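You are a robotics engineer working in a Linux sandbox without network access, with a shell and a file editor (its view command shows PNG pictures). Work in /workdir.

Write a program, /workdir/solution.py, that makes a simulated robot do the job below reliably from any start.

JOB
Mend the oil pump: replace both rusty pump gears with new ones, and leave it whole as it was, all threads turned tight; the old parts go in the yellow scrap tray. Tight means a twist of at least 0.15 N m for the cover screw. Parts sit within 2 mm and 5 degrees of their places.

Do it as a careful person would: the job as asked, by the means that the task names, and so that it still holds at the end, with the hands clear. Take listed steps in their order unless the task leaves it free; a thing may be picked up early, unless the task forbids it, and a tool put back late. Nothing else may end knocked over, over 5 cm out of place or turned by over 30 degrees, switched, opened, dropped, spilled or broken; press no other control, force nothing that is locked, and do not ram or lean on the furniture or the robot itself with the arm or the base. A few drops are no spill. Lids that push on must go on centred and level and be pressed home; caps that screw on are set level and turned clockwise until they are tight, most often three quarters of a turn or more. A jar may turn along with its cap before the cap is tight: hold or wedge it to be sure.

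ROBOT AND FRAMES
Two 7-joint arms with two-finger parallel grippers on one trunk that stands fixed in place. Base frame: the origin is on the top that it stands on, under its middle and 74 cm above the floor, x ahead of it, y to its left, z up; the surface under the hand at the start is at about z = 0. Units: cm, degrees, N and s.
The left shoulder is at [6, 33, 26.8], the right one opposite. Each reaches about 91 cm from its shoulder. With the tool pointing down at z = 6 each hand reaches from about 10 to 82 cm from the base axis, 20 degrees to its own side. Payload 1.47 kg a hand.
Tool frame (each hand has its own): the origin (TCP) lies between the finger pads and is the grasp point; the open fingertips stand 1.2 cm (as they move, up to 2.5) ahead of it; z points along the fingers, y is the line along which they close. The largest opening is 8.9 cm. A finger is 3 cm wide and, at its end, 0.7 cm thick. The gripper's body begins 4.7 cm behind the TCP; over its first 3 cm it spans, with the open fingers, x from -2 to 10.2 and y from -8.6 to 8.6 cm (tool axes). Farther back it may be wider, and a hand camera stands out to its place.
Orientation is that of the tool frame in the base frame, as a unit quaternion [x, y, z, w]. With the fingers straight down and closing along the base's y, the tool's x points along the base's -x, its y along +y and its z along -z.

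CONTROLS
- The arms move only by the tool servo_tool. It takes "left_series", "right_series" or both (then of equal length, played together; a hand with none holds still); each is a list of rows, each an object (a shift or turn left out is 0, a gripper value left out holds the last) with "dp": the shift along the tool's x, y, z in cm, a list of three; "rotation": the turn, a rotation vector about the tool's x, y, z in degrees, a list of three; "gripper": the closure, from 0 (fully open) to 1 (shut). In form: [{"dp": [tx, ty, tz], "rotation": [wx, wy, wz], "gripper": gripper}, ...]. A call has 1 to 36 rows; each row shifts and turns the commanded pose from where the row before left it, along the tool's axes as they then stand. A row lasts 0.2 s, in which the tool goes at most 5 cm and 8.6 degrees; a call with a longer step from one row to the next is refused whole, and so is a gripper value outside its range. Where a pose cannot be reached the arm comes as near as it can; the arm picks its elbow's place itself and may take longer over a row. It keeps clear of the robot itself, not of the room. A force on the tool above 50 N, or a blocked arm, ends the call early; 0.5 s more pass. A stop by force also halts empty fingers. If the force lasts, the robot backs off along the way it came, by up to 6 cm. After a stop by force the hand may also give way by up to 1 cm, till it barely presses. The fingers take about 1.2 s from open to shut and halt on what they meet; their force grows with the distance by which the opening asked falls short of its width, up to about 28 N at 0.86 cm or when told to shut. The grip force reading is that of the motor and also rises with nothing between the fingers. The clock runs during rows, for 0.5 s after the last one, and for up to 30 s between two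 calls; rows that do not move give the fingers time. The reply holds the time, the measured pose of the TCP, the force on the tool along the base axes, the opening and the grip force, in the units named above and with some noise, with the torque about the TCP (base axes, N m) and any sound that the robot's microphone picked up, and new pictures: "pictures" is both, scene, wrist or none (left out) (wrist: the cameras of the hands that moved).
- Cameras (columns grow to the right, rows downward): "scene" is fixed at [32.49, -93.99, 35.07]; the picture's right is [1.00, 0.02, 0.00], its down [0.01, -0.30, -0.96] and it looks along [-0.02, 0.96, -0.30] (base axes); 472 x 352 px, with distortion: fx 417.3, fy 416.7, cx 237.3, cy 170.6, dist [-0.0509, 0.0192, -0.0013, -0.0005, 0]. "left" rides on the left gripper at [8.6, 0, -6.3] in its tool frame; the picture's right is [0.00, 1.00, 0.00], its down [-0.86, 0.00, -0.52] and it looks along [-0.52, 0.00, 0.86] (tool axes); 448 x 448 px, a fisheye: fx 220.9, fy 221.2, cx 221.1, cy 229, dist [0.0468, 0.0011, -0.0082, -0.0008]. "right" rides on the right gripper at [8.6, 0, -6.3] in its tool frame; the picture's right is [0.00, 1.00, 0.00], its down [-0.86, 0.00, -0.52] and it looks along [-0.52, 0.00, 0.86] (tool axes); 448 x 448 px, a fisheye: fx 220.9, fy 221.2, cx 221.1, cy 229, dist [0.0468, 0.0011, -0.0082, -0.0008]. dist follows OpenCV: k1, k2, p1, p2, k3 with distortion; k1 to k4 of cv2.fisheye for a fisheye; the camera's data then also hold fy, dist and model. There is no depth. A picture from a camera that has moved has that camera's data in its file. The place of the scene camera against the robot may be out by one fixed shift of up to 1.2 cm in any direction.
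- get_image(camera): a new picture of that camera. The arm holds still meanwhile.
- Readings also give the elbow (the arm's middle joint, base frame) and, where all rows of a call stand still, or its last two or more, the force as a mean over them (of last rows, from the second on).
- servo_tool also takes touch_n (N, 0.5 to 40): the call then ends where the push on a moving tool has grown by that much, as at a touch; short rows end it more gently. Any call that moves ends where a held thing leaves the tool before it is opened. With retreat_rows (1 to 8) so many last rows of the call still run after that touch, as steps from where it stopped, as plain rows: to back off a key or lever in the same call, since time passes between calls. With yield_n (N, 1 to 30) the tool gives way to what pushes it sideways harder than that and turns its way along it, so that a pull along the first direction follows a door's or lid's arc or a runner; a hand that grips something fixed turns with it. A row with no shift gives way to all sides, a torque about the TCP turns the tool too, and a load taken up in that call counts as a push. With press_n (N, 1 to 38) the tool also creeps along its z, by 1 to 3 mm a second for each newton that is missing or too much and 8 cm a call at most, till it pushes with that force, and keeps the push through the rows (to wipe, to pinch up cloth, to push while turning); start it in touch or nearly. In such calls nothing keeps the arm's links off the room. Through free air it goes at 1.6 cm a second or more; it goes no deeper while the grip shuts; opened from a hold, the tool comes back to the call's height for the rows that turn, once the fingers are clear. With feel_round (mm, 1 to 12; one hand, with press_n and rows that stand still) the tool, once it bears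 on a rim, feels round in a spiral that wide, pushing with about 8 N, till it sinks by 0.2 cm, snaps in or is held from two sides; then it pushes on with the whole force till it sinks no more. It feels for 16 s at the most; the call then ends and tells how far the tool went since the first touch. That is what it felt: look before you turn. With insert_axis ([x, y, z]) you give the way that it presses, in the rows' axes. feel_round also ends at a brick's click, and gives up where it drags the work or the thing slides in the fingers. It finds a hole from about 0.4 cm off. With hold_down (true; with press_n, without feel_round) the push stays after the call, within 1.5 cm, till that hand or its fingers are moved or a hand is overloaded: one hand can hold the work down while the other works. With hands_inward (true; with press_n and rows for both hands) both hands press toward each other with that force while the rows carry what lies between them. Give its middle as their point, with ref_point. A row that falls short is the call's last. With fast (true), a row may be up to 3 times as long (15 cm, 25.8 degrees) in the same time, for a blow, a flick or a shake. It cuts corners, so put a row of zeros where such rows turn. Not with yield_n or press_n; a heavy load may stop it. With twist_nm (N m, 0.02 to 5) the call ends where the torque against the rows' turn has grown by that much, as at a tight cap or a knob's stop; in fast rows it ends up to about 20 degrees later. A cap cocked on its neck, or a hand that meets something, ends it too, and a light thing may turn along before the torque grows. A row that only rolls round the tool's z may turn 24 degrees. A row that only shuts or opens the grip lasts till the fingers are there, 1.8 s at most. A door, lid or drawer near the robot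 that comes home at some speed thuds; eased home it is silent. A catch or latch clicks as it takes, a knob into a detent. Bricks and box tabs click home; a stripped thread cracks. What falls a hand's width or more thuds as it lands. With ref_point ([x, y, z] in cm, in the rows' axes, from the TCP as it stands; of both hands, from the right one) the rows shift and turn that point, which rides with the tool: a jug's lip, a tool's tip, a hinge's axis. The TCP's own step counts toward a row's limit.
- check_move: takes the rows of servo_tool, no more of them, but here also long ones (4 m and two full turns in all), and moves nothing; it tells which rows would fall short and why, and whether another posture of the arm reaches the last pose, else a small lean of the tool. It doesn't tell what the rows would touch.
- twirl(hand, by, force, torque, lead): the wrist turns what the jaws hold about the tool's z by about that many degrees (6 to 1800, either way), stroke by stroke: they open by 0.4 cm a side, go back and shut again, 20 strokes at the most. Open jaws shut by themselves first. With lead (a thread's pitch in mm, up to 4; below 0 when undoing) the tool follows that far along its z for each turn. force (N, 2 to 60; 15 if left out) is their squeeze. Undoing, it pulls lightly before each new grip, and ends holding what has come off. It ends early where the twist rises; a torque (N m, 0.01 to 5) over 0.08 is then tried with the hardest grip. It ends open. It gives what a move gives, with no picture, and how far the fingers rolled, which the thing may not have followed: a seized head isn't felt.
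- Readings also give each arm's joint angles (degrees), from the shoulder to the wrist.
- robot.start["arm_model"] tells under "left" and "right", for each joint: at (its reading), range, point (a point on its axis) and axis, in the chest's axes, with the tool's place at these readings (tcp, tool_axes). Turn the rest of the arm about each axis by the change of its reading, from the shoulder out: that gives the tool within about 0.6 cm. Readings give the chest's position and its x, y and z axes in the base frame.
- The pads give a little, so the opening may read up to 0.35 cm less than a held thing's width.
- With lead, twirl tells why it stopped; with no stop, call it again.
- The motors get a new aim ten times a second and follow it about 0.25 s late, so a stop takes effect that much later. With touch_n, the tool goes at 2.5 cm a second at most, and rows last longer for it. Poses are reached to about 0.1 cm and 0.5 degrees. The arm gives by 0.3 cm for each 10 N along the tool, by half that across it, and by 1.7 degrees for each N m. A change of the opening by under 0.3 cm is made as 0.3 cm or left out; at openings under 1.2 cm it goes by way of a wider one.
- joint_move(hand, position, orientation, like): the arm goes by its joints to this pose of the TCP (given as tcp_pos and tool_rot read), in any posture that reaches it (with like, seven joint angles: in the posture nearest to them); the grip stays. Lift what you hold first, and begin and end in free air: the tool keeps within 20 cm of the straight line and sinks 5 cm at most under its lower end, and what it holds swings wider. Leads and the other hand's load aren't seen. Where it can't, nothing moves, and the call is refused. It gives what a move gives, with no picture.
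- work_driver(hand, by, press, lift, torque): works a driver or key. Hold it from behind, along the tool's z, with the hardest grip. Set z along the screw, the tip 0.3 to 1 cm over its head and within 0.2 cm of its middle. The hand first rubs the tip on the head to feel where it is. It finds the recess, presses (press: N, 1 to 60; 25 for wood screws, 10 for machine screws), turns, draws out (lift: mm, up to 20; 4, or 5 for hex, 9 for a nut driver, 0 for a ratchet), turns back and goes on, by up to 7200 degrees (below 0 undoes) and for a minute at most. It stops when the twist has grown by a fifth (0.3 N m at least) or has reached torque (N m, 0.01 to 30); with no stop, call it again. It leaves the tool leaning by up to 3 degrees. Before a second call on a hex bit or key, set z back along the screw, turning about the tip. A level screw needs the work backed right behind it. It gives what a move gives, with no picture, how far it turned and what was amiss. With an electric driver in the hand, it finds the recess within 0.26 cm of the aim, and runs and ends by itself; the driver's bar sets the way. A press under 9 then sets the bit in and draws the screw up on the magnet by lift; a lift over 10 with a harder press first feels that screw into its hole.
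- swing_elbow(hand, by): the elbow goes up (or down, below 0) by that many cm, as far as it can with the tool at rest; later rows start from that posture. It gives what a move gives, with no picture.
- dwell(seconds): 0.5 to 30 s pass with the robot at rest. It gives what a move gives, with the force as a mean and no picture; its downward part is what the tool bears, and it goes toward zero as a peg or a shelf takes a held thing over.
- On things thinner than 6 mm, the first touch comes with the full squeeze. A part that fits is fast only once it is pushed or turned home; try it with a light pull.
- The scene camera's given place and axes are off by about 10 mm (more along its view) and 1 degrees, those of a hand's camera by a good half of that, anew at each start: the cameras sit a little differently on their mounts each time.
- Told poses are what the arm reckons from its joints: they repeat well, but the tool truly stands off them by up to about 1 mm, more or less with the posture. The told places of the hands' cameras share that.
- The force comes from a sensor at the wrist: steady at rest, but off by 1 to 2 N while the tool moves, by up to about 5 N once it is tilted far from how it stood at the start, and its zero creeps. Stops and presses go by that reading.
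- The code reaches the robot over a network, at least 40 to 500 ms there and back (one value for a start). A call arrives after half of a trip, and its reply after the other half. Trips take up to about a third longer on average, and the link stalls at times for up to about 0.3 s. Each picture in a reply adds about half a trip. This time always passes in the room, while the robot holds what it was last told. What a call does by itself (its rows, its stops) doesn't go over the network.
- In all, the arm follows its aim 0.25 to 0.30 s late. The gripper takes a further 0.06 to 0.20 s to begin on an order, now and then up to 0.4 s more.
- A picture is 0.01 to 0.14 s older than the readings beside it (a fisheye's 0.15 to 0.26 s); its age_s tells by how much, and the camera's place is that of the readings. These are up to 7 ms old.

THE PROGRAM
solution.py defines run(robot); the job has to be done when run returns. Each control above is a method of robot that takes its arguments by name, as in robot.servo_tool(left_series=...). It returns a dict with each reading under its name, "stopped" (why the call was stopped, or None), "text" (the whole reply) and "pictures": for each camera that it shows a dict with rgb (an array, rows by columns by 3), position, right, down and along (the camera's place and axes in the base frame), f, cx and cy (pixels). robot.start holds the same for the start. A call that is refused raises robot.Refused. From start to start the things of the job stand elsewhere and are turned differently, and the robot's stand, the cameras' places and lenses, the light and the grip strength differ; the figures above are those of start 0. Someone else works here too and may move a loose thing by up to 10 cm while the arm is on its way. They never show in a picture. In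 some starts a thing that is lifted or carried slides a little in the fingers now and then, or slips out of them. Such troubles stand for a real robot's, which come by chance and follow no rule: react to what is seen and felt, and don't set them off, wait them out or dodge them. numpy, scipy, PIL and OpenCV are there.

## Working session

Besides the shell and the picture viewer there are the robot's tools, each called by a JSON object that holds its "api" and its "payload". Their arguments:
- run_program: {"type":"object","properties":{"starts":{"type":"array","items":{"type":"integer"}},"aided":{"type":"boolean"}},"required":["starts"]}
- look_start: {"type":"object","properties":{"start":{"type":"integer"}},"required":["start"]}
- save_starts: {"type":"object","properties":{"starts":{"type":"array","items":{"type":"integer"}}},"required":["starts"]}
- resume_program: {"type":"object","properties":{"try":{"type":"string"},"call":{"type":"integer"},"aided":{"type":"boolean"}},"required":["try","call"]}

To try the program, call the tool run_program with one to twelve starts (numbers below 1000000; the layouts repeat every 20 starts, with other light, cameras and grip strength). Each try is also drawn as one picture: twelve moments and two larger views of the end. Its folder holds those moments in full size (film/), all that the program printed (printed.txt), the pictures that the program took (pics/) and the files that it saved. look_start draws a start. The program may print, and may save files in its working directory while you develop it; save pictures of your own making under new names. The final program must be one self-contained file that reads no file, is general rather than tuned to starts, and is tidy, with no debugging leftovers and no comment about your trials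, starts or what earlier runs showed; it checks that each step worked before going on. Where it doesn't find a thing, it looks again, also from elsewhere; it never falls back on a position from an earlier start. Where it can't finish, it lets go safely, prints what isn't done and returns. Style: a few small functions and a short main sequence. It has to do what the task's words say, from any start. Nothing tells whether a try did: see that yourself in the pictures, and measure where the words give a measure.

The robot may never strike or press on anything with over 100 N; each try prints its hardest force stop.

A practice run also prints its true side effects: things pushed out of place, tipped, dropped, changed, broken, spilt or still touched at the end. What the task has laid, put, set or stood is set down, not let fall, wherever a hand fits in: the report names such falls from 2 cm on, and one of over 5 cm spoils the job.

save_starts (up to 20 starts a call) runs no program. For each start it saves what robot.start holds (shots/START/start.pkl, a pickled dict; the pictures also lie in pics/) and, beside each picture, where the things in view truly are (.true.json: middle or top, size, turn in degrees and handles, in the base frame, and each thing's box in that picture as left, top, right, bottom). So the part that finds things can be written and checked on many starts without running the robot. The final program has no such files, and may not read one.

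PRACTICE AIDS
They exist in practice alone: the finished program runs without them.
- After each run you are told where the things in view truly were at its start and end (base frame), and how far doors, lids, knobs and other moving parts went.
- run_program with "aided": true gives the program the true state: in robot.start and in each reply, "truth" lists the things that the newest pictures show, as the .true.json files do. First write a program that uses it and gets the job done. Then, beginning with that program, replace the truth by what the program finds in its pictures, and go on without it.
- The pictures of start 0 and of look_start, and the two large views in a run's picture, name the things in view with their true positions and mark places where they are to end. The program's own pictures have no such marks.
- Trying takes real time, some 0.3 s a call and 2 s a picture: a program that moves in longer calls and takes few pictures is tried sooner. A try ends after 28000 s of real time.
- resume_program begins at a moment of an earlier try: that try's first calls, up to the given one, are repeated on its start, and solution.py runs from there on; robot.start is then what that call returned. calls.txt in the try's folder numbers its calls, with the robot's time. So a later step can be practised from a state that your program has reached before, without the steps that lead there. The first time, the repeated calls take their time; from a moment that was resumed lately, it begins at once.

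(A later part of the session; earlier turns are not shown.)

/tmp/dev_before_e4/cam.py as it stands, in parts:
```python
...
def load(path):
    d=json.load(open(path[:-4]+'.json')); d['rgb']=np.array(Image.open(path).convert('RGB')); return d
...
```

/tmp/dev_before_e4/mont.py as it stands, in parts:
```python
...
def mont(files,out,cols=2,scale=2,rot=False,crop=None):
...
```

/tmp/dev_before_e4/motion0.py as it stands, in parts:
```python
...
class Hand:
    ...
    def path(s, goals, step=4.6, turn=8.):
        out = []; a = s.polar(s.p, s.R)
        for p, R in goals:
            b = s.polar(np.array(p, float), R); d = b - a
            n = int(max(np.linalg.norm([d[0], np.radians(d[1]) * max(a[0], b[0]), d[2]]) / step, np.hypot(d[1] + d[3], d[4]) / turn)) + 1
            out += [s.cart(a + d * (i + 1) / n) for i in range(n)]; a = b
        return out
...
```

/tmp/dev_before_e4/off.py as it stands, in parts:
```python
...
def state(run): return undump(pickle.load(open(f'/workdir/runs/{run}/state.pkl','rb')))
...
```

{"api": "run_program", "payload": {"starts": [3,4,5,6,8,12], "aided": true}}

```text
start 3: the program ran to its end; ended at 1507 s after 897 calls; force stops 1, the hardest at 50 N; side effects: op screw0 is still touched; picture: runs/031_start3/film.png
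truly, at the start (base frame, cm): new pump gear middle [32.1, 8.2, 2.6], turned -170.0 degrees; new pump gear middle [12.8, 7.8, 2.6], turned -130.0 degrees; pump cover middle [22.2, 13.0, 6.1], turned -90.0 degrees; cover screw middle [18.7, 16.1, 5.4], turned -90.0 degrees; cover screw middle [25.7, 9.9, 5.4], turned -90.0 degrees; yellow scrap tray top [14.8, -14.8, 0.4], turned -115.0 degrees; red hex key middle [35.0, 33.1, 5.7], turned -128.0 degrees; leaflet middle [54.1, 5.2, 13.3], turned -94.0 degrees; gear board middle [31.7, 35.6, 1.6], turned -128.0 degrees
truly, at the end (base frame, cm): new pump gear middle [32.1, 8.2, 2.6], turned -170.0 degrees; new pump gear middle [12.8, 7.8, 2.6], turned -130.0 degrees; pump cover middle [22.1, 13.0, 6.1], turned -90.0 degrees; cover screw middle [34.6, -2.1, 0.6], turned -39.0 degrees; cover screw middle [26.0, -5.1, 0.6], turned -102.0 degrees; yellow scrap tray top [14.8, -14.8, 0.4], turned -115.0 degrees; leaflet middle [54.1, 5.2, 13.3], turned -94.0 degrees; yellow scrap tray middle [14.8, -14.8, 1.5], turned -115.0 degrees; connecting rod middle [31.0, -88.0, 8.0], turned -90.0 degrees; red hex key middle [35.0, 33.1, 5.7], turned -128.0 degrees; gear board middle [31.7, 35.6, 1.6], turned -128.0 degrees; new piston middle [19.0, -90.5, 2.4], turned -66.0 degrees; gudgeon pin middle [22.7, -77.0, 3.8], turned -90.0 degrees; rod rack middle [31.0, -88.0, 5.1], turned -90.0 degrees; pin board middle [25.5, -77.0, 2.4], turned -90.0 degrees
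lift_cover: let go
lift_cover: the cover would not lie flat
lift_cover: the cover would not lie flat
LIMIT in 
t 1506.8 calls 897

start 4: the program ran to its end; ended at 676 s after 340 calls; force stops 1, the hardest at 50 N; side effects: none; picture: runs/031_start4/film.png
truly, at the start (base frame, cm): new pump gear middle [38.8, -7.2, 2.6], turned 97.0 degrees; new pump gear middle [32.1, -1.4, 2.6], turned 52.0 degrees; pump cover middle [27.2, -12.0, 6.1], turned -90.0 degrees; cover screw middle [23.7, -8.9, 5.4], turned -90.0 degrees; cover screw middle [30.7, -15.1, 5.4], turned -90.0 degrees; yellow scrap tray top [40.8, -42.1, 0.4], turned -109.0 degrees; red hex key middle [24.6, 10.8, 5.7], turned -111.0 degrees; yellow scrap tray middle [40.8, -42.1, 1.5], turned -109.0 degrees; leaflet middle [62.1, -22.5, 13.3], turned -89.0 degrees; gear board middle [20.6, 12.3, 1.6], turned -111.0 degrees
truly, at the end (base frame, cm): new pump gear middle [38.8, -7.2, 2.6], turned 97.0 degrees; new pump gear middle [32.1, -1.4, 2.6], turned 52.0 degrees; pump cover middle [27.1, -12.0, 6.1], turned -90.0 degrees; cover screw middle [23.7, -8.9, 5.4], turned 143.0 degrees; cover screw middle [30.7, -15.1, 5.4], turned -142.0 degrees; yellow scrap tray top [40.8, -42.1, 0.4], turned -109.0 degrees; red hex key middle [24.6, 10.8, 5.7], turned -111.0 degrees; leaflet middle [62.1, -22.5, 13.3], turned -89.0 degrees; gear board middle [20.6, 12.3, 1.6], turned -111.0 degrees; yellow scrap tray middle [40.8, -42.1, 1.5], turned -109.0 degrees
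lift_cover: let go
ok True True
t 675.2 calls 340

start 5: the program ran to its end; ended at 1445 s after 790 calls; force stops 0; side effects: none; picture: runs/031_start5/film.png
truly, at the start (base frame, cm): new pump gear middle [15.0, -0.3, 2.6], turned 42.0 degrees; new pump gear middle [30.2, 19.6, 2.6], turned 158.0 degrees; pump cover middle [27.2, -12.0, 6.1], turned -90.0 degrees; cover screw middle [23.7, -8.9, 5.4], turned -90.0 degrees; cover screw middle [30.7, -15.1, 5.4], turned -90.0 degrees; yellow scrap tray top [37.2, -35.8, 0.4], turned -67.0 degrees; red hex key middle [43.2, 5.1, 5.7], turned -106.0 degrees; yellow scrap tray middle [37.2, -35.8, 1.5], turned -67.0 degrees; leaflet middle [61.3, -8.6, 13.3], turned -89.0 degrees; gear board middle [39.2, 6.3, 1.6], turned -106.0 degrees
truly, at the end (base frame, cm): new pump gear middle [15.0, -0.3, 2.6], turned 42.0 degrees; new pump gear middle [30.2, 19.6, 2.6], turned 158.0 degrees; pump cover middle [27.2, -12.0, 6.1], turned -90.0 degrees; cover screw middle [19.0, 1.8, 0.6], turned -110.0 degrees; cover screw middle [30.7, -15.1, 5.4], turned 123.0 degrees; yellow scrap tray top [37.2, -35.8, 0.4], turned -67.0 degrees; gudgeon pin middle [27.7, -102.0, 3.8], turned -90.0 degrees; pin board middle [30.5, -102.0, 2.4], turned -90.0 degrees; connecting rod middle [36.0, -113.0, 8.0], turned -90.0 degrees
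lift_cover: let go
run_in_screw: a place is out of reach
run_in_screw: a place is out of reach
run_in_screw: a place is out of reach
run_in_screw: a place is out of reach
run_in_screw: a place is out of reach
run_in_screw: a place is out of reach
run_in_screw: a place is out of reach
run_in_screw: a place is out of reach
run_in_screw: a place is out of reach
LIMIT in 
t 1444.7 calls 790

start 6: the program ran to its end; ended at 1010 s after 511 calls; force stops 0; side effects: none; picture: runs/031_start6/film.png
truly, at the start (base frame, cm): new pump gear middle [6.7, 9.5, 2.6], turned 24.0 degrees; new pump gear middle [29.4, -0.6, 2.6], turned 6.0 degrees; pump cover middle [17.2, -12.0, 6.1], turned -90.0 degrees; cover screw middle [13.7, -8.9, 5.4], turned -90.0 degrees; cover screw middle [20.7, -15.1, 5.4], turned -90.0 degrees; yellow scrap tray top [30.0, -43.9, 0.4], turned -88.0 degrees; red hex key middle [31.5, 9.6, 5.7], turned -89.0 degrees; leaflet middle [56.8, -10.8, 13.3], turned -90.0 degrees; yellow scrap tray middle [30.0, -43.9, 1.5], turned -88.0 degrees; gear board middle [27.3, 9.6, 1.6], turned -89.0 degrees
truly, at the end (base frame, cm): new pump gear middle [6.7, 9.5, 2.6], turned 24.0 degrees; new pump gear middle [29.4, -0.6, 2.6], turned 6.0 degrees; pump cover middle [17.2, -12.0, 6.1], turned -90.0 degrees; cover screw middle [27.3, -1.7, 0.6], turned 69.0 degrees; cover screw middle [20.7, -15.1, 5.4], turned -113.0 degrees; yellow scrap tray top [30.0, -43.9, 0.4], turned -88.0 degrees; red hex key middle [31.5, 9.6, 5.7], turned -89.0 degrees; gear board middle [27.3, 9.6, 1.6], turned -89.0 degrees; gudgeon pin middle [17.7, -102.0, 3.8], turned -90.0 degrees; connecting rod middle [26.0, -113.0, 8.0], turned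 -90.0 degrees; pin board middle [20.5, -102.0, 2.4], turned -90.0 degrees; rod rack middle [26.0, -113.0, 5.1], turned -90.0 degrees; leaflet middle [56.8, -10.8, 13.3], turned -90.0 degrees
lift_cover: let go
run_in_screw: a screw was found nowhere
ok True False
t 1009.2 calls 511

start 8: the program ran to its end; ended at 485 s after 276 calls; force stops 0; side effects: none; picture: runs/031_start8/film.png
truly, at the start (base frame, cm): new pump gear middle [37.1, -20.2, 2.6], turned -155.0 degrees; new pump gear middle [15.7, -5.6, 2.6], turned 161.0 degrees; pump cover middle [27.2, -22.0, 6.1], turned -90.0 degrees; cover screw middle [23.7, -18.9, 5.4], turned -90.0 degrees; cover screw middle [30.7, -25.1, 5.4], turned -90.0 degrees; yellow scrap tray top [19.4, -52.9, 0.4], turned -84.0 degrees; red hex key middle [34.8, -3.6, 5.7], turned -84.0 degrees; leaflet middle [61.0, -22.5, 13.3], turned -84.0 degrees; gear board middle [30.6, -4.1, 1.6], turned -84.0 degrees; yellow scrap tray middle [19.4, -52.9, 1.5], turned -84.0 degrees
truly, at the end (base frame, cm): new pump gear middle [37.1, -20.2, 2.6], turned -155.0 degrees; new pump gear middle [15.7, -5.6, 2.6], turned 161.0 degrees; pump cover middle [27.2, -22.0, 6.1], turned -90.0 degrees; cover screw middle [23.7, -18.9, 5.4], turned 89.0 degrees; cover screw middle [30.7, -25.1, 5.4], turned 101.0 degrees; yellow scrap tray top [19.4, -52.9, 0.4], turned -84.0 degrees; red hex key middle [34.8, -3.6, 5.7], turned -84.0 degrees; gear board middle [30.6, -4.1, 1.6], turned -84.0 degrees; leaflet middle [61.0, -22.5, 13.3], turned -84.0 degrees; yellow scrap tray middle [19.4, -52.9, 1.5], turned -84.0 degrees
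lift_cover: let go
ok True True
t 484.5 calls 276

start 12: the program ran to its end; ended at 759 s after 476 calls; force stops 0; side effects: none; picture: runs/031_start12/film.png
truly, at the start (base frame, cm): new pump gear middle [19.5, 3.5, 2.6], turned -90.0 degrees; new pump gear middle [37.2, -16.0, 2.6], turned -163.0 degrees; pump cover middle [27.2, -12.0, 6.1], turned -90.0 degrees; cover screw middle [23.7, -8.9, 5.4], turned -90.0 degrees; cover screw middle [30.7, -15.1, 5.4], turned -90.0 degrees; yellow scrap tray top [23.5, -45.4, 0.4], turned -88.0 degrees; red hex key middle [43.6, 12.3, 5.7], turned -76.0 degrees; leaflet middle [60.7, -9.8, 13.3], turned -90.0 degrees; gear board middle [39.5, 11.2, 1.6], turned -76.0 degrees; yellow scrap tray middle [23.5, -45.4, 1.5], turned -88.0 degrees
truly, at the end (base frame, cm): new pump gear middle [19.5, 3.5, 2.6], turned -90.0 degrees; new pump gear middle [37.2, -16.0, 2.6], turned -163.0 degrees; pump cover middle [27.2, -12.1, 6.1], turned -89.0 degrees; cover screw middle [30.5, -11.3, 6.2], turned 7.0 degrees; yellow scrap tray top [23.5, -45.4, 0.4], turned -88.0 degrees; yellow scrap tray middle [23.5, -45.4, 1.5], turned -88.0 degrees
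lift_cover: let go
fit_cover: the fingers did not get hold of a part
fit_cover: the fingers did not get hold of a part
fit_cover: the fingers did not get hold of a part
run_in_screw: a place is out of reach
run_in_screw: a place is out of reach
run_in_screw: a place is out of reach
run_in_screw: a place is out of reach
run_in_screw: a place is out of reach
run_in_screw: a place is out of reach
LIMIT in 
t 759.2 calls 476
```

```bash
cd /workdir; cat dev/lg dev/sum; grep -E "^\s*[0-9.]+ #[0-9]+ +(>|<|!)|DROP" runs/031_start3/log.txt | cut -c1-150 | head -90
```

```text
#!/bin/sh
# usage: lg RUN PATTERN BEFORE AFTER [MAXCOUNT] : compact log excerpt (ALL=1 keeps plain moves, checks and locates)
X="= choose\|= free_spot\|= use\|^ *[0-9.]* #[0-9]* pic [a-z]*$\|None$"
[ -z "$ALL" ] && X="$X\|#[0-9]* check \|! choose\|#[0-9]* [lr] [0-9]* \[.*Tz [-0-9.]* *$\|= lower\|^ File\|^ *~\|^ *\^"
[ -n "$NL" ] && X="$X\|= locate"
sed -e 's/ stopped in row \([0-9]*\) ([a-z]* hand): \(.\{18\}\).*/ STOP\1 \2/' -e "s/{'touch_n': \([0-9]*\)}/t\1/" -e 's/ J7 [-0-9.]* Q [^]]*]//' -e 's/servo //' -e 's/  */ /g' /workdir/runs/$1/log.txt | grep -v "$X" | grep -m ${5:-1} -B $3 -A $4 -- "$2" | cut -c1-${W:-170} | sed 's/^ *[0-9.]* //'
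#!/bin/sh
# usage: sum RUN : one-line outline of each start's log
for d in /workdir/runs/$1_*; do echo "== $(basename $d)"; sed -e 's/^ *[0-9.]* #\([0-9]*\) */\1 /' $d/log.txt | grep -v "! choose" | grep -E "^[0-9]+ (DROP|MISS|! (persist|${2:-tighten_screw|return_key|lift_cover|fit_cover|scrap_gear|fit_gear|spin_screws}) |> (lay_key|stand_key|snatch|shift_gear|fetch_stray)|< find )" | sed -e 's/Trouble//' -e 's/ arr(24,)//' -e 's/^\([0-9]* > [a-z_]*\).*/\1/' | cut -c1-70 | tr '\n' '|' | cut -c1-${W:-900}; echo; done
   0.0 #0   > find_parts 
  94.3 #53  < find_parts None
  94.3 #53  > lift_cover 
  94.3 #53   > move_cover 
 100.9 #57    > spin_screw  0 -1
 167.9 #77    < spin_screw None
 167.9 #77    > spin_screw  1 -1
 227.7 #97    < spin_screw None
 227.7 #98    > take  BY_RIDGE P([22.15 12.97],5.70,0.27,0) G([22.15 12.97],8.15,-89.73,0)
 241.2 #102   < take None
 241.2 #102   > set_down  [31.  -3.5] 0.90
 243.7 #104    DROP 4 11
 243.7 #104   ! set_down Trouble('let go')
 243.7 #104  ! move_cover Trouble('let go')
 243.7 #104 ! lift_cover Trouble('let go')
 243.7 #104 > free_hand 
 246.2 #106 < free_hand None
 246.2 #106 > lift_cover 
 246.2 #106  > find_cover 
 246.2 #106   > find  <lambda> the cover
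 270.4 #130   < find P([25.2   5.72],4.06,69.26,None)
 270.4 #130   > drag  P([25.2   5.72],4.06,69.26,None)
 288.3 #135   < drag None
 288.3 #135   > find  <lambda> the cover
 313.3 #159   < find P([25.22  5.6 ],4.27,71.10,None)
 313.3 #159   > drag  P([25.22  5.6 ],4.27,71.10,None)
 329.7 #164   < drag None
 329.7 #164   > find  <lambda> the cover
 356.6 #188   < find P([25.26  5.53],4.27,70.84,None)
 356.6 #188   > drag  P([25.26  5.53],4.27,70.84,None)
 373.1 #193   < drag None
 373.1 #193   > find  <lambda> the cover
 400.0 #217   < find P([25.27  5.35],4.21,77.20,None)
 400.0 #217   > drag  P([25.27  5.35],4.21,77.20,None)
 416.6 #222   < drag None
 416.6 #222   > find  <lambda> the cover
 443.5 #246   < find P([25.26  5.32],4.19,83.49,None)
 443.5 #246   > drag  P([25.26  5.32],4.19,83.49,None)
 460.4 #251   < drag None
 460.4 #251   > find  <lambda> the cover
 487.3 #275   < find P([25.3  5.3],4.17,84.06,None)
 487.3 #275   > drag  P([25.3  5.3],4.17,84.06,None)
 504.2 #280   < drag None
 504.2 #280  ! find_cover Trouble('the cover would not lie flat')
 504.2 #280 ! lift_cover Trouble('the cover would not lie flat')
 504.2 #280 > free_hand 
 506.6 #282 < free_hand None
 506.6 #282 > lift_cover 
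 506.6 #282  > find_cover 
 506.6 #282   > find  <lambda> the cover
 535.8 #308   < find P([25.27  5.2 ],4.18,90.29,None)
 535.8 #308   > drag  P([25.27  5.2 ],4.18,90.29,None)
 554.5 #313   < drag None
 554.5 #313   > find  <lambda> the cover
 581.9 #337   < find P([25.33  5.13],4.16,89.77,None)
 581.9 #337   > drag  P([25.33  5.13],4.16,89.77,None)
 598.3 #342   < drag None
 598.3 #342   > find  <lambda> the cover
 625.7 #366   < find P([25.33  5.07],4.09,91.06,None)
 625.7 #366   > drag  P([25.33  5.07],4.09,91.06,None)
 642.1 #371   < drag None
 642.1 #371   > find  <lambda> the cover
 668.5 #395   < find P([25.34  5.03],4.08,93.21,None)
 668.5 #395   > drag  P([25.34  5.03],4.08,93.21,None)
 686.7 #400   < drag None
 686.7 #400   > find  <lambda> the cover
 714.8 #424   < find P([25.35  4.86],4.04,97.83,None)
 714.8 #424   > drag  P([25.35  4.86],4.04,97.83,None)
 731.3 #429   < drag None
 731.3 #429   > find  <lambda> the cover
 758.3 #453   < find P([25.38  4.67],4.05,101.75,None)
 758.3 #453   > drag  P([25.38  4.67],4.05,101.75,None)
 773.6 #458   < drag None
 773.6 #458  ! find_cover Trouble('the cover would not lie flat')
 773.6 #458 ! lift_cover Trouble('the cover would not lie flat')
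 773.6 #458 > free_hand 
 775.8 #460 < free_hand None
 775.8 #460 > lift_cover 
 775.8 #460  > find_cover 
 775.8 #460   > find  <lambda> the cover
 802.2 #484   < find P([25.62  0.53],0.90,-2.46,0)
 802.2 #485  < find_cover None
 802.2 #485 < lift_cover None
 802.2 #485 > fit_cover 
 802.2 #485  > find_cover 
 802.2 #485   > find  <lambda> the cover
 830.9 #509   < find P([25.62  0.51],0.90,-2.41,0)
 830.9 #510  < find_cover None
 830.9 #511  > take  BY_RIDGE P([25.62  0.51],0.90,-2.41,0) G([25.62  0.51],3.35,-92.41,0)
 847.7 #515  < take None
```

```bash
cd /workdir; NL=1 W=220 dev/lg 031_start3 "> drag" 8 22 1; echo; NL=1 W=220 dev/lg 031_start3 "#484 " 36 2 1 | cut -c1-200 | head -60; ls runs/031_start3/pics | head -30
```

```text
#104 ! lift_cover Trouble('let go')
#104 > free_hand 
#106 > lift_cover 
#106 > find_cover 
#106 > find <lambda> the cover
#110 pic left cover[25.3, 5.3, 3.9]y-92T36 cover screw[28.1, -9.6, 0.6]y138T77 cover screw[26.6, -1.0, 0.6]y44T77 rusty gear[22.2, 14.8, 3.7]y-90 rusty gear[22.2, 11.2, 3.7]y-72
#130 = carve list6 grey arr(71, 71, 2) arr(71, 71) 6.40 -> P([25.2 5.72],4.06,69.26,None)
#130 < find P([25.2 5.72],4.06,69.26,None)
#130 > drag P([25.2 5.72],4.06,69.26,None)
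#133 l 32 t3 [25.25,5.71,8.60] h14.9 w 0.00 F [0.40,-1.30,0.70] Tz 0.02 STOP14 the force on the t
#134 l 24 {'press_n': 10} [25.35,-0.16,3.71] h14.9 w 0.00 F [-0.30,1.10,2.10] Tz 0.02 
#135 > find <lambda> the cover
#139 pic left cover[25.3, 5.2, 3.9]y-92T36
#159 = carve list6 grey arr(71, 71, 2) arr(71, 71) 6.40 -> P([25.22 5.6 ],4.27,71.10,None)
#159 < find P([25.22 5.6 ],4.27,71.10,None)
#159 > drag P([25.22 5.6 ],4.27,71.10,None)
#162 l 32 t3 [25.26,5.57,8.51] h15.2 w 0.00 F [0.10,0.00,0.20] Tz 0.01 STOP15 the force on the t
#163 l 24 {'press_n': 10} [25.40,-0.35,3.72] h15.2 w 0.00 F [-1.60,4.20,9.50] Tz 0.05 
#164 > find <lambda> the cover
#168 pic left cover[25.3, 5.1, 3.9]y-92T35 cover screw[26.5, -1.0, 0.6]y40T89
#188 = carve list6 grey arr(71, 71, 2) arr(71, 71) 6.40 -> P([25.26 5.53],4.27,70.84,None)
#188 < find P([25.26 5.53],4.27,70.84,None)
#188 > drag P([25.26 5.53],4.27,70.84,None)
#191 l 32 t3 [25.36,5.41,8.39] h15.1 w 0.00 F [-0.20,-0.40,0.20] Tz -0.01 STOP15 the force on the t
#192 l 24 {'press_n': 10} [25.43,-0.46,3.72] h15.2 w 0.00 F [-0.80,3.70,6.90] Tz 0.04 
#193 > find <lambda> the cover
#197 pic left cover[25.4, 4.9, 3.8]y-91T34 cover screw[26.6, -1.1, 0.6]y40T89
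#217 = carve list6 grey arr(71, 71, 2) arr(71, 71) 6.40 -> P([25.27 5.35],4.21,77.20,None)
#217 < find P([25.27 5.35],4.21,77.20,None)
#217 > drag P([25.27 5.35],4.21,77.20,None)
#220 l 32 t3 [25.33,5.28,8.36] h15.2 w 0.00 F [-0.10,-0.10,0.20] Tz 0.02 STOP15 the force on the t

#375 pic left cover[25.5, 4.5, 3.7]y-88T32
#395 = carve list6 grey arr(71, 71, 2) arr(71, 71) 6.40 -> P([25.34 5.03],4.08,93.21,None)
#395 < find P([25.34 5.03],4.08,93.21,None)
#395 > drag P([25.34 5.03],4.08,93.21,None)
#398 l 32 t3 [25.38,5.05,8.28] h14.7 w 0.00 F [0.20,-0.30,0.50] Tz 0.02 STOP15 the force on the t
#399 l 24 {'press_n': 10} [25.40,-0.84,4.21] h14.7 w 0.00 F [-0.20,0.60,0.50] Tz 0.02 
#400 > find <lambda> the cover
#404 pic left cover[25.6, 4.2, 3.6]y-88T31
#424 = carve list6 grey arr(71, 71, 2) arr(71, 71) 6.40 -> P([25.35 4.86],4.04,97.83,None)
#424 < find P([25.35 4.86],4.04,97.83,None)
#424 > drag P([25.35 4.86],4.04,97.83,None)
#427 l 33 t3 [25.44,4.76,8.14] h14.9 w 0.00 F [-0.20,-0.20,0.80] Tz 0.01 STOP17 the force on the t
#428 l 24 {'press_n': 10} [25.46,-1.18,4.01] h15.1 w 0.00 F [-0.10,0.80,0.40] Tz 0.03 
#429 > find <lambda> the cover
#433 pic left cover[25.6, 4.0, 3.5]y-88T30
#453 = carve list6 grey arr(71, 71, 2) arr(71, 71) 6.40 -> P([25.38 4.67],4.05,101.75,None)
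#453 < find P([25.38 4.67],4.05,101.75,None)
#453 > drag P([25.38 4.67],4.05,101.75,None)
#456 l 32 t3 [25.38,4.67,8.14] h15.1 w 0.00 F [-0.10,0.70,0.10] Tz 0.01 STOP16 the force on the t
#457 l 24 {'press_n': 10} [25.57,-0.09,5.52] h15.1 w 0.00 F [0.40,0.90,0.90] Tz 0.02 stops so far: 1, the hardest at 50 N / STOP20 the force on the t
#458 l 2 [25.51,0.02,14.48] h15.1 w 0.00 F [-0.10,1.00,-0.10] Tz 0.02 stops so far: 1, the hardest at 50 N
#458 ! find_cover Trouble('the cover would not lie flat')
#458 ! lift_cover Trouble('the cover would not lie flat')
#458 > free_hand 
#459 l 1 [25.55,0.01,14.56] h15.1 w 1.08 F [0.00,0.60,0.00] Tz 0.02 stops so far: 1, the hardest at 50 N
#460 l 1 [25.54,0.01,14.56] h15.1 w 1.08 F [0.10,0.60,0.10] Tz 0.02 stops so far: 1, the hardest at 50 N
#460 > lift_cover 
#460 > find_cover 
#460 > find <lambda> the cover
#462 l 17 [20.17,11.78,15.99] h239.4 w 1.08 F [0.10,0.60,0.40] Tz 0.02 stops so far: 1, the hardest at 50 N
#464 pic left cover[25.6, 0.5, 1.9]y-93T8 cover screw[26.0, -5.1, 0.6]y-102T77
#466 l 3 [19.98,0.57,15.98] h239.2 w 1.08 F [0.00,0.70,0.20] Tz 0.02 stops so far: 1, the hardest at 50 N
#470 l 3 [29.54,-5.11,15.96] h239.3 w 1.08 F [0.20,1.00,0.90] Tz 0.02 stops so far: 1, the hardest at 50 N
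#474 l 3 [39.36,0.43,15.98] h239.3 w 1.08 F [0.20,0.90,0.40] Tz 0.01 stops so far: 1, the hardest at 50 N
#478 l 8 [30.86,11.70,15.95] h-60.5 w 1.08 F [0.00,0.70,0.40] Tz 0.02 stops so far: 1, the hardest at 50 N
#482 l 8 [16.88,10.03,15.91] h-0.6 w 1.08 F [0.10,1.00,0.30] Tz 0.02 stops so far: 1, the hardest at 50 N
#484 < find P([25.62 0.53],0.90,-2.46,0)
#485 > fit_cover 
#485 > find_cover 
000_left.json
000_left.png
000_right.json
000_right.png
000_scene.json
000_scene.png
006_left.json
006_left.png
009_left.json
009_left.png
013_left.json
013_left.png
019_right.json
019_right.png
022_right.json
022_right.png
026_right.json
026_right.png
036_left.json
036_left.png
040_left.json
040_left.png
045_left.json
045_left.png
050_left.json
050_left.png
055_left.json
055_left.png
059_left.json
059_left.png
```

```bash
cd /workdir; cat dev/mont.py; ls runs/031_start3/pics | grep png | sed -n 20,34p
```

```text
import sys
from PIL import Image
def mont(files,out,cols=2,scale=2,rot=False,crop=None):
    ims=[Image.open(f).convert('RGB') if isinstance(f,str) else Image.fromarray(f) for f in files]
    if crop: ims=[i.crop(crop) for i in ims]
    if rot: ims=[i.rotate(180) for i in ims]
    ims=[i.resize((int(i.width*scale),int(i.height*scale)),Image.BICUBIC) for i in ims]
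    w=max(i.width for i in ims);h=max(i.height for i in ims)
    W=Image.new('RGB',(w*min(cols,len(ims)),h*((len(ims)+cols-1)//cols)))
    for j,i in enumerate(ims): W.paste(i,((j%cols)*w,(j//cols)*h))
    W.save(out)
148_left.png
152_left.png
156_left.png
161_left.png
171_left.png
175_left.png
179_left.png
184_left.png
188_left.png
192_left.png
202_left.png
206_left.png
211_left.png
215_left.png
219_left.png
```

```bash
cd /workdir; cat > dev/vm.py <<'E'
"""usage: vm.py RUN from to [cols] [scale]: montage of the views taken between two calls -> /tmp/m.png"""
import sys,pickle,numpy as np
sys.path.insert(0,'/workdir/dev')
from mont import mont
run,a,b=sys.argv[1],int(sys.argv[2]),int(sys.argv[3])
V=[v[1]['rgb'] for k,s,w,v in pickle.load(open(f'/workdir/runs/{run}/state.pkl','rb'))['views'] if a<=k<=b]
mont(V,'/tmp/m.png',int(sys.argv[4]) if len(sys.argv)>4 else 3,float(sys.argv[5]) if len(sys.argv)>5 else 1,crop=(0,0,448,330))
print(len(V))
E
python3 dev/vm.py 031_start3 107 130
```

```text
6
```

View /tmp/m.png

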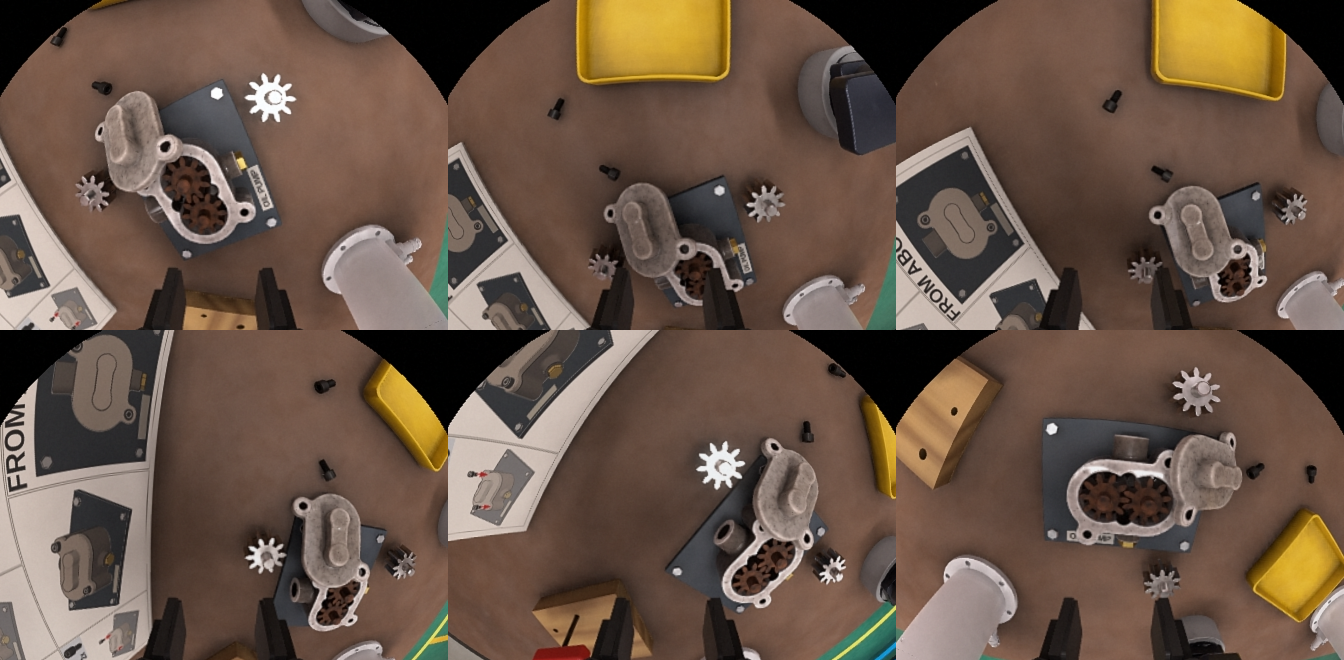

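```bash
cd /workdir; for s in 3 4 5 6 8 12; do echo == $s; grep -E "^\s*[0-9.]+ #[0-9]+ +(>|<|!)|DROP" runs/031_start$s/log.txt | grep -v "! choose" | sed -n '/DROP/,$p' | grep -E "DROP|< find |> (drag|turn_over|insert_screw|snatch|take  BY_HEAD)|! (take|snatch|insert_screw|spin_screw|set_down|turn_over|find|take_screw) |< (insert_screw|spin_screw|take_screw)" | sed -e 's/^ *[0-9.]* //' -e 's/  */ /g' | cut -c1-80 | awk '{k=$2 $3; if (k!="<find" || 1) print}' | tail -n 22; done
```

```text
== 3
#424 > drag P([25.35 4.86],4.04,97.83,None)
#453 < find P([25.38 4.67],4.05,101.75,None)
#453 > drag P([25.38 4.67],4.05,101.75,None)
#484 < find P([25.62 0.53],0.90,-2.46,0)
#509 < find P([25.62 0.51],0.90,-2.41,0)
#525 ! spin_screw Miss('there is no screw between the fingers')
#525 > insert_screw 0
#691 < find P([28.66 -9.24],0.72,36.27,77)
#695 > snatch BY_SCREW P([28.66 -9.24],0.72,36.27,77) [ 36.27 216.27]
#731 < find P([ 32.43 -20.58],0.72,29.06,77)
#735 > snatch BY_SCREW P([ 32.43 -20.58],0.72,29.06,77) [ 29.06 209.06]
#769 < find P([32.05 -4.49],0.72,34.74,77)
#773 > snatch BY_SCREW P([32.05 -4.49],0.72,34.74,77) [ 34.74 214.74]
#807 < find P([ 32.53 -20.59],0.72,25.56,77)
#811 > snatch BY_SCREW P([ 32.53 -20.59],0.72,25.56,77) [ 25.56 205.56]
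#847 < find P([32.08 -4.51],0.72,35.19,77)
#851 > snatch BY_SCREW P([32.08 -4.51],0.72,35.19,77) [ 35.19 215.19]
#885 < find P([ 32.54 -20.5 ],0.72,25.18,77)
#889 > snatch BY_SCREW P([ 32.54 -20.5 ],0.72,25.18,77) [ 25.18 205.18]
#897 ! set_down TimeoutError('dev limit')
#897 ! take_screw TimeoutError('dev limit')
#897 ! insert_screw TimeoutError('dev limit')
== 4
#101 DROP 2 9
#101 ! set_down Trouble('let go')
#127 < find P([ 19.29 -13.97],3.10,94.43,None)
#127 > drag P([ 19.29 -13.97],3.10,94.43,None)
#158 < find P([ 16.05 -13.63],0.90,-3.44,0)
#183 < find P([ 16.04 -13.64],0.90,-3.19,0)
#199 ! spin_screw Miss('there is no screw between the fingers')
#199 > insert_screw 0
#286 < find P([ 10.35 -23.21],0.72,30.08,77)
#287 > take BY_HEAD P([ 10.35 -23.21],0.72,30.08,77) G([ 11.45 -22.57],2.52,210.
#291 < take_screw None
#296 < insert_screw None
#316 < spin_screw None
#336 < spin_screw None
== 5
#608 ! insert_screw OutOfReach('a place is out of reach')
#612 ! spin_screw Miss('there is no screw between the fingers')
#612 > insert_screw 1
#662 < find P([19.58 1.4 ],0.72,325.19,77)
#666 > snatch BY_SCREW P([19.58 1.4 ],0.72,325.19,77) [325.19 505.19]
#668 ! snatch OutOfReach('a place is out of reach')
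#668 ! take_screw OutOfReach('a place is out of reach')
#668 ! insert_screw OutOfReach('a place is out of reach')
#672 ! spin_screw Miss('there is no screw between the fingers')
#672 > insert_screw 1
#724 < find P([19.71 1.47],0.72,328.34,77)
#728 > snatch BY_SCREW P([19.71 1.47],0.72,328.34,77) [328.34 508.34]
#730 ! snatch OutOfReach('a place is out of reach')
#730 ! take_screw OutOfReach('a place is out of reach')
#730 ! insert_screw OutOfReach('a place is out of reach')
#734 ! spin_screw Miss('there is no screw between the fingers')
#734 > insert_screw 1
#784 < find P([19.61 1.46],0.72,329.17,77)
#788 > snatch BY_SCREW P([19.61 1.46],0.72,329.17,77) [329.17 509.17]
#790 ! snatch OutOfReach('a place is out of reach')
#790 ! take_screw OutOfReach('a place is out of reach')
#790 ! insert_screw OutOfReach('a place is out of reach')
== 6
#101 DROP 2 9
#101 ! set_down Trouble('let go')
#127 < find P([ 25.9 -10.08],0.90,6.65,0)
#154 < find P([ 25.9 -10.08],0.90,6.49,0)
#187 < spin_screw None
#190 ! spin_screw Miss('there is no screw between the fingers')
#190 > insert_screw 1
#507 ! find Lost('a screw was found nowhere')
#507 ! take_screw Lost('a screw was found nowhere')
#507 ! insert_screw Lost('a screw was found nowhere')
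== 8
#101 DROP 2 11
#101 ! set_down Trouble('let go')
#127 < find P([ 28.54 -27.59],5.63,-173.80,None)
#127 > drag P([ 28.54 -27.59],5.63,-173.80,None)
#156 < find P([ 34.36 -31.26],2.10,-19.36,0)
#181 < find P([ 34.27 -31.26],2.10,-18.69,0)
#220 < find P([ 34.18 -44.41],0.90,-43.75,0)
#252 < spin_screw None
#272 < spin_screw None
== 12
#372 ! insert_screw OutOfReach('a place is out of reach')
#375 ! spin_screw Miss('the fingers did not get round a screw')
#375 > insert_screw 0
#401 < find P([ 30.24 -10.57],6.42,103.86,77)
#405 > snatch BY_SCREW P([ 30.24 -10.57],6.42,103.86,77) [103.86 283.86]
#406 ! snatch OutOfReach('a place is out of reach')
#406 ! take_screw OutOfReach('a place is out of reach')
#406 ! insert_screw OutOfReach('a place is out of reach')
#410 ! spin_screw Miss('there is no screw between the fingers')
#410 > insert_screw 0
#434 < find P([ 30.26 -10.77],6.42,101.60,77)
#438 > snatch BY_SCREW P([ 30.26 -10.77],6.42,101.60,77) [101.6 281.6]
#440 ! snatch OutOfReach('a place is out of reach')
#440 ! take_screw OutOfReach('a place is out of reach')
#440 ! insert_screw OutOfReach('a place is out of reach')
#444 ! spin_screw Miss('there is no screw between the fingers')
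#444 > insert_screw 0
#470 < find P([ 30.23 -10.58],6.42,103.21,77)
#474 > snatch BY_SCREW P([ 30.23 -10.58],6.42,103.21,77) [103.21 283.21]
#476 ! snatch OutOfReach('a place is out of reach')
#476 ! take_screw OutOfReach('a place is out of reach')
#476 ! insert_screw OutOfReach('a place is out of reach')
```

```bash
cd /workdir; W=190 dev/lg 031_start4 "#286 < find" 6 22 1; echo; NL=1 ALL=1 W=200 dev/lg 031_start3 "#731 < find" 0 16 1
```

```text
#284 r 4 [7.16,-13.70,16.04] h216.1 w 0.00 F [-0.10,0.60,-0.10] Tz 0.02 stops so far: 1, the hardest at 50 N
#286 = locate [,,,] M(0.7,black) [ 10.37 -23.2 ] 14 0.20 arr(12,) 1.00 arr(141, 141) -> P([ 10.33 -23.17],28.29,0.92)
#286 = locate [,,,] M(1.5,black) [ 10.37 -23.2 ] 14 0.20 arr(12,) 1.00 arr(141, 141) -> P([ 23.32 -10.29],240.40,0.50)
#286 = locate [,,,] M(6.4,black) [ 10.37 -23.2 ] 14 0.20 arr(12,) 1.00 arr(141, 141) -> P([ 23.84 -11.25],25.00,0.35)
#286 = locate [,,,] M(0.7,black) [ 10.33 -23.17] 1.30 0.06 arr(63,) 0.80 -> P([ 10.35 -23.21],30.08,0.88)
#286 = locate [,,,] M(0.4,black) [ 10.33 -23.17] 1.30 0.06 [-6] 0.80 -> P([ 10.2 -23.28],-6.00,0.61)
#286 < find P([ 10.35 -23.21],0.72,30.08,77)
#287 > take BY_HEAD P([ 10.35 -23.21],0.72,30.08,77) G([ 11.45 -22.57],2.52,210.08,60)
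#288 r 8 [11.45,-22.61,14.52] h210.1 w 2.59 F [-0.50,0.80,0.50] Tz 0.14 stops so far: 1, the hardest at 50 N
#289 r 15 t3 [11.42,-22.60,2.56] h210.4 w 2.59 F [-0.40,0.90,1.00] Tz 0.15 stops so far: 1, the hardest at 50 N / STOP12 the force on the t
#290 r 1 [11.41,-22.61,2.56] h210.4 w 1.28 F [-0.40,0.80,0.80] Tz 0.14 stops so far: 1, the hardest at 50 N
#291 r 7 t14 [11.43,-22.60,5.35] h210.4 w 1.28 F [-0.30,0.70,0.10] Tz 0.12 stops so far: 1, the hardest at 50 N
#293 r 16 [29.18,-14.65,12.34] h165.1 w 1.28 F [0.10,0.70,-0.20] Tz 0.01 stops so far: 1, the hardest at 50 N
#294 r 12 t3 [29.18,-14.63,8.59] h165.1 w 1.28 F [0.50,0.40,0.50] Tz 0.01 stops so far: 1, the hardest at 50 N / STOP12 the force on the t
#295 r 1 [29.17,-14.63,8.59] h165.1 w 2.40 F [0.10,0.40,0.30] Tz 0.02 stops so far: 1, the hardest at 50 N
#296 r 2 [29.10,-14.73,14.53] h165.1 w 2.40 F [0.20,0.30,0.00] Tz 0.01 stops so far: 1, the hardest at 50 N
#296 > spin_screw 0 1
#297 r 3 [30.69,-15.03,14.45] h176.2 w 1.89 F [-0.30,0.60,-0.10] Tz 0.03 stops so far: 1, the hardest at 50 N
#298 r 15 t3 [30.63,-15.05,8.32] h176.2 w 1.89 F [0.10,0.50,0.30] Tz 0.03 stops so far: 1, the hardest at 50 N
#299 r 1 [30.64,-15.05,8.33] h176.1 w 1.28 F [0.10,0.30,0.20] Tz 0.02 stops so far: 1, the hardest at 50 N
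#300 r 12 [30.68,-15.13,8.27] h255.5 w 1.28 F [1.30,-3.30,3.70] Tz 0.06 stops so far: 1, the hardest at 50 N
#301 r 13 [30.60,-15.12,8.29] h176.3 w 1.89 F [-0.30,0.50,-0.20] Tz 0.03 stops so far: 1, the hardest at 50 N
#302 r 1 [30.62,-15.07,8.39] h176.0 w 1.28 F [0.10,0.10,1.50] Tz 0.01 stops so far: 1, the hardest at 50 N
#303 r 12 [30.68,-15.12,8.25] h255.8 w 1.28 F [2.40,-2.00,1.70] Tz 0.06 stops so far: 1, the hardest at 50 N
#304 r 13 [30.59,-15.11,8.31] h176.2 w 1.82 F [-0.10,0.60,-0.40] Tz 0.02 stops so far: 1, the hardest at 50 N
#305 r 1 [30.60,-15.07,8.31] h176.0 w 1.28 F [0.00,1.60,-0.30] Tz 0.04 stops so far: 1, the hardest at 50 N
#306 r 12 [30.67,-15.14,8.27] h255.8 w 1.28 F [0.40,-3.00,3.90] Tz 0.05 stops so far: 1, the hardest at 50 N
#307 r 13 [30.57,-15.09,8.35] h176.2 w 1.89 F [-0.10,0.50,0.20] Tz 0.03 stops so far: 1, the hardest at 50 N
#308 r 1 [30.63,-15.07,8.29] h176.1 w 1.31 F [-0.10,0.30,0.00] Tz 0.03 stops so far: 1, the hardest at 50 N

#731 < find P([ 32.43 -20.58],0.72,29.06,77)
#731 ! choose OutOfReach('a place is out of reach')
#733 l 2 [25.01,-4.50,19.96] h-0.1 w 2.40 F [-0.40,1.60,-0.20] Tz 0.00 stops so far: 1, the hardest at 50 N
#735 > snatch BY_SCREW P([ 32.43 -20.58],0.72,29.06,77) [ 29.06 209.06]
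#736 > take BY_SCREW P([ 32.43 -20.58],0.72,29.06,77) G([ 32.43 -20.58],2.75,29.06,0)
#737 l 5 [32.45,-20.58,14.42] h29.1 w 3.40 F [-0.20,1.40,-0.30] Tz 0.01 stops so far: 1, the hardest at 50 N
#738 l 12 t3 [32.47,-20.55,2.68] h29.0 w 3.40 F [0.20,1.20,0.00] Tz 0.01 stops so far: 1, the hardest at 50 N
#738 = lower l 2.75 slow=0.70 beyond=0.00 -> 0.00
#739 l 1 [32.46,-20.55,2.68] h29.0 w 1.28 F [0.10,1.10,-0.10] Tz 0.01 stops so far: 1, the hardest at 50 N
#740 l 7 t14 [32.39,-20.54,5.52] h29.0 w 1.28 F [-0.40,1.20,-0.50] Tz -0.01 stops so far: 1, the hardest at 50 N
#740 > set_down [32. -4.5] 0.72 [-145.27 34.73] 0
#742 l 13 [32.05,-4.39,12.08] h34.6 w 1.28 F [-0.10,1.30,-0.20] Tz 0.01 stops so far: 1, the hardest at 50 N
#743 l 32 t3 [32.13,-4.48,2.69] h34.6 w 1.28 F [-0.10,1.40,0.50] Tz 0.01 stops so far: 1, the hardest at 50 N / STOP27 the force on the t
#743 = lower l 2.68 slow=2.50 beyond=1.00 -> 0.01
#744 l 1 [32.13,-4.47,2.68] h34.6 w 2.40 F [0.10,1.10,-0.10] Tz 0.01 stops so far: 1, the hardest at 50 N
#745 l 3 [32.05,-4.43,14.47] h34.6 w 2.40 F [0.10,1.10,-0.20] Tz 0.02 stops so far: 1, the hardest at 50 N
#745 < set_down P([32. -4.5],0.72,34.73,0)
```

```bash
cd /workdir; grep "locate.*black" runs/031_start6/log.txt | sed -e 's/^ *[0-9.]* //' -e 's/  */ /g' -e 's/arr([0-9, ]*)//g' | awk 'NR<=20' | cut -c1-140; grep -o "cover screw[^ ]* [^ ]* [^ ]*" runs/031_start6/log.txt | tail -3; grep -n "#19[0-9] \|#2[01][0-9] " runs/031_start6/log.txt | grep "use\|pic" | cut -c1-120 | head
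```

```text
#216 = locate list6 M(0.7,black) [ 17.29 -12.1 ] 14 0.20  1.00  -> P([26.73 -1.7 ],156.80,0.65)
#216 = locate list6 M(1.5,black) [ 17.29 -12.1 ] 14 0.20  1.00  -> P([ 21.48 -19.97],146.49,0.31)
#216 = locate list6 M(6.4,black) [ 17.29 -12.1 ] 14 0.20  1.00  -> P([ 19.83 -14.01],126.06,0.31)
#216 = locate list6 M(0.7,black) [26.73 -1.7 ] 1.30 0.06  0.80 -> P([27.96 -2.1 ],335.82,0.53)
#216 = locate list6 M(0.4,black) [26.73 -1.7 ] 1.30 0.06 [-6] 0.80 -> P([26.87 -1.76],-6.00,0.32)
#236 = locate list5 M(0.7,black) [ 15. -11.] 14 0.20  1.00  -> P([26.7 -1.65],154.65,0.64)
#236 = locate list5 M(1.5,black) [ 15. -11.] 14 0.20  1.00  -> P([ 19.49 -20.53],177.76,0.28)
#236 = locate list5 M(6.4,black) [ 15. -11.] 14 0.20  1.00  -> P([ 19.33 -14.99],178.14,0.36)
#236 = locate list5 M(0.7,black) [26.7 -1.65] 1.30 0.06  0.80 -> P([26.79 -1.61],150.63,0.53)
#236 = locate list5 M(0.4,black) [26.7 -1.65] 1.30 0.06 [-6] 0.80 -> P([26.92 -1.59],-6.00,0.32)
#262 = locate list6 M(0.7,black) [ 38. -11.] 14 0.20  1.00  -> P([34.29 3. ],269.34,0.58)
#262 = locate list6 M(1.5,black) [ 38. -11.] 14 0.20  1.00  -> P([ 24. -25.],0.00,0.00)
#262 = locate list6 M(6.4,black) [ 38. -11.] 14 0.20  1.00  -> P([ 24. -25.],0.00,0.00)
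#262 = locate list6 M(0.7,black) [34.29 3. ] 1.30 0.06  0.80 -> P([34.29 3.28],269.22,0.50)
#262 = locate list6 M(0.4,black) [34.29 3. ] 1.30 0.06 [-6] 0.80 -> P([34.11 3.52],-6.00,0.24)
#278 = locate [,,,] M(0.7,black) [ 15. -34.] 14 0.20  1.00  -> P([ 12.11 -20.67],181.53,0.56)
#278 = locate [,,,] M(1.5,black) [ 15. -34.] 14 0.20  1.00  -> P([ 23.38 -20.56],35.84,0.23)
#278 = locate [,,,] M(6.4,black) [ 15. -34.] 14 0.20  1.00  -> P([ 1. -48.],0.00,0.00)
#278 = locate [,,,] M(0.7,black) [ 12.11 -20.67] 1.30 0.06  0.80 -> P([ 11.32 -20.09],168.52,0.36)
#278 = locate [,,,] M(0.4,black) [ 12.11 -20.67] 1.30 0.06 [-6] 0.80 -> P([ 11.34 -20.07],-6.00,0.16)
cover screw[27.3, -1.7, 0.6]y69T77
cover screw[29.8, -12.6, 1.1]y-87T25
cover screw[20.7, -15.1, 5.4]y-113
243: 439.7 #190     = use  [ 17.29 -12.1 ] [ 17.17 -11.99] -> r
246: 444.5 #194       pic right cover screw[20.7, -15.1, 5.4]y-113
249: 453.5 #198       pic right
252: 458.8 #202       pic right
257: 468.7 #208       pic right
260: 474.8 #212       pic right
263: 480.2 #216       pic right
269: 480.2 #216     = use  [ 15. -11.] [ 17.17 -11.99] -> r
```

```bash
cd /workdir; NL=1 W=200 dev/lg 031_start12 "DROP" 0 40 1 | cut -c1-170
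```

```text
#101 DROP 6 9
#101 ! set_down Trouble('let go')
#101 ! move_cover Trouble('let go')
#101 ! lift_cover Trouble('let go')
#101 > free_hand 
#103 > lift_cover 
#103 > find_cover 
#103 > find <lambda> the cover
#107 pic right cover[15.8, -10.3, 1.7]y-59T4 cover screw[0.3, -10.0, 0.6]y106T77 cover screw[17.2, -8.6, 2.1]y56T92 rusty gear[27.2, -10.2, 3.7]y-90 rusty gear[27.2, -13.
#123 < find P([ 15.77 -10.43],0.90,30.78,0)
#124 > fit_cover 
#124 > find_cover 
#124 > find <lambda> the cover
#144 < find P([ 15.72 -10.44],0.90,30.75,0)
#146 > take BY_RIDGE P([ 15.72 -10.44],0.90,30.75,0) G([ 15.72 -10.44],3.35,120.75,0)
#148 r 31 t3 [15.72,-10.46,4.98] h120.7 w 3.63 F [-0.20,0.20,1.40] Tz -0.01 STOP8 the force on the t
#149 ! take Miss('the fingers did not get hold of a part')
#149 ! fit_cover Miss('the fingers did not get hold of a part')
#149 > free_hand 
#151 > fit_cover 
#151 > find_cover 
#151 > find <lambda> the cover
#155 pic right cover screw[17.4, -8.4, 2.1]y45T92
#165 joint r 0 {'hand': 'right', 'position': [np.float64(23.000000000000004), np.float64(-3.5551362713290864), 36], 'orientation': [np.float64(0.8660254037844387), np.flo
#173 < find P([ 15.73 -10.44],0.90,30.88,0)
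#175 > take BY_RIDGE P([ 15.73 -10.44],0.90,30.88,0) G([ 15.73 -10.44],3.35,120.88,0)
#177 r 31 t3 [15.77,-10.42,4.98] h120.7 w 3.63 F [-0.40,0.10,1.30] Tz 0.00 STOP8 the force on the t
#178 ! take Miss('the fingers did not get hold of a part')
#178 ! fit_cover Miss('the fingers did not get hold of a part')
#178 > free_hand 
#180 > fit_cover 
#180 > find_cover 
#180 > find <lambda> the cover
#184 pic right cover screw[17.6, -8.2, 2.1]y42T92
#200 < find P([ 15.73 -10.42],0.90,30.71,0)
#202 > take BY_RIDGE P([ 15.73 -10.42],0.90,30.71,0) G([ 15.73 -10.42],3.35,120.71,0)
#204 r 31 t3 [15.80,-10.36,4.91] h120.8 w 3.63 F [-0.60,-0.20,0.90] Tz 0.00 STOP8 the force on the t
#205 ! take Miss('the fingers did not get hold of a part')
#205 ! fit_cover Miss('the fingers did not get hold of a part')
#205 > free_hand 
#207 > fit_cover 
```

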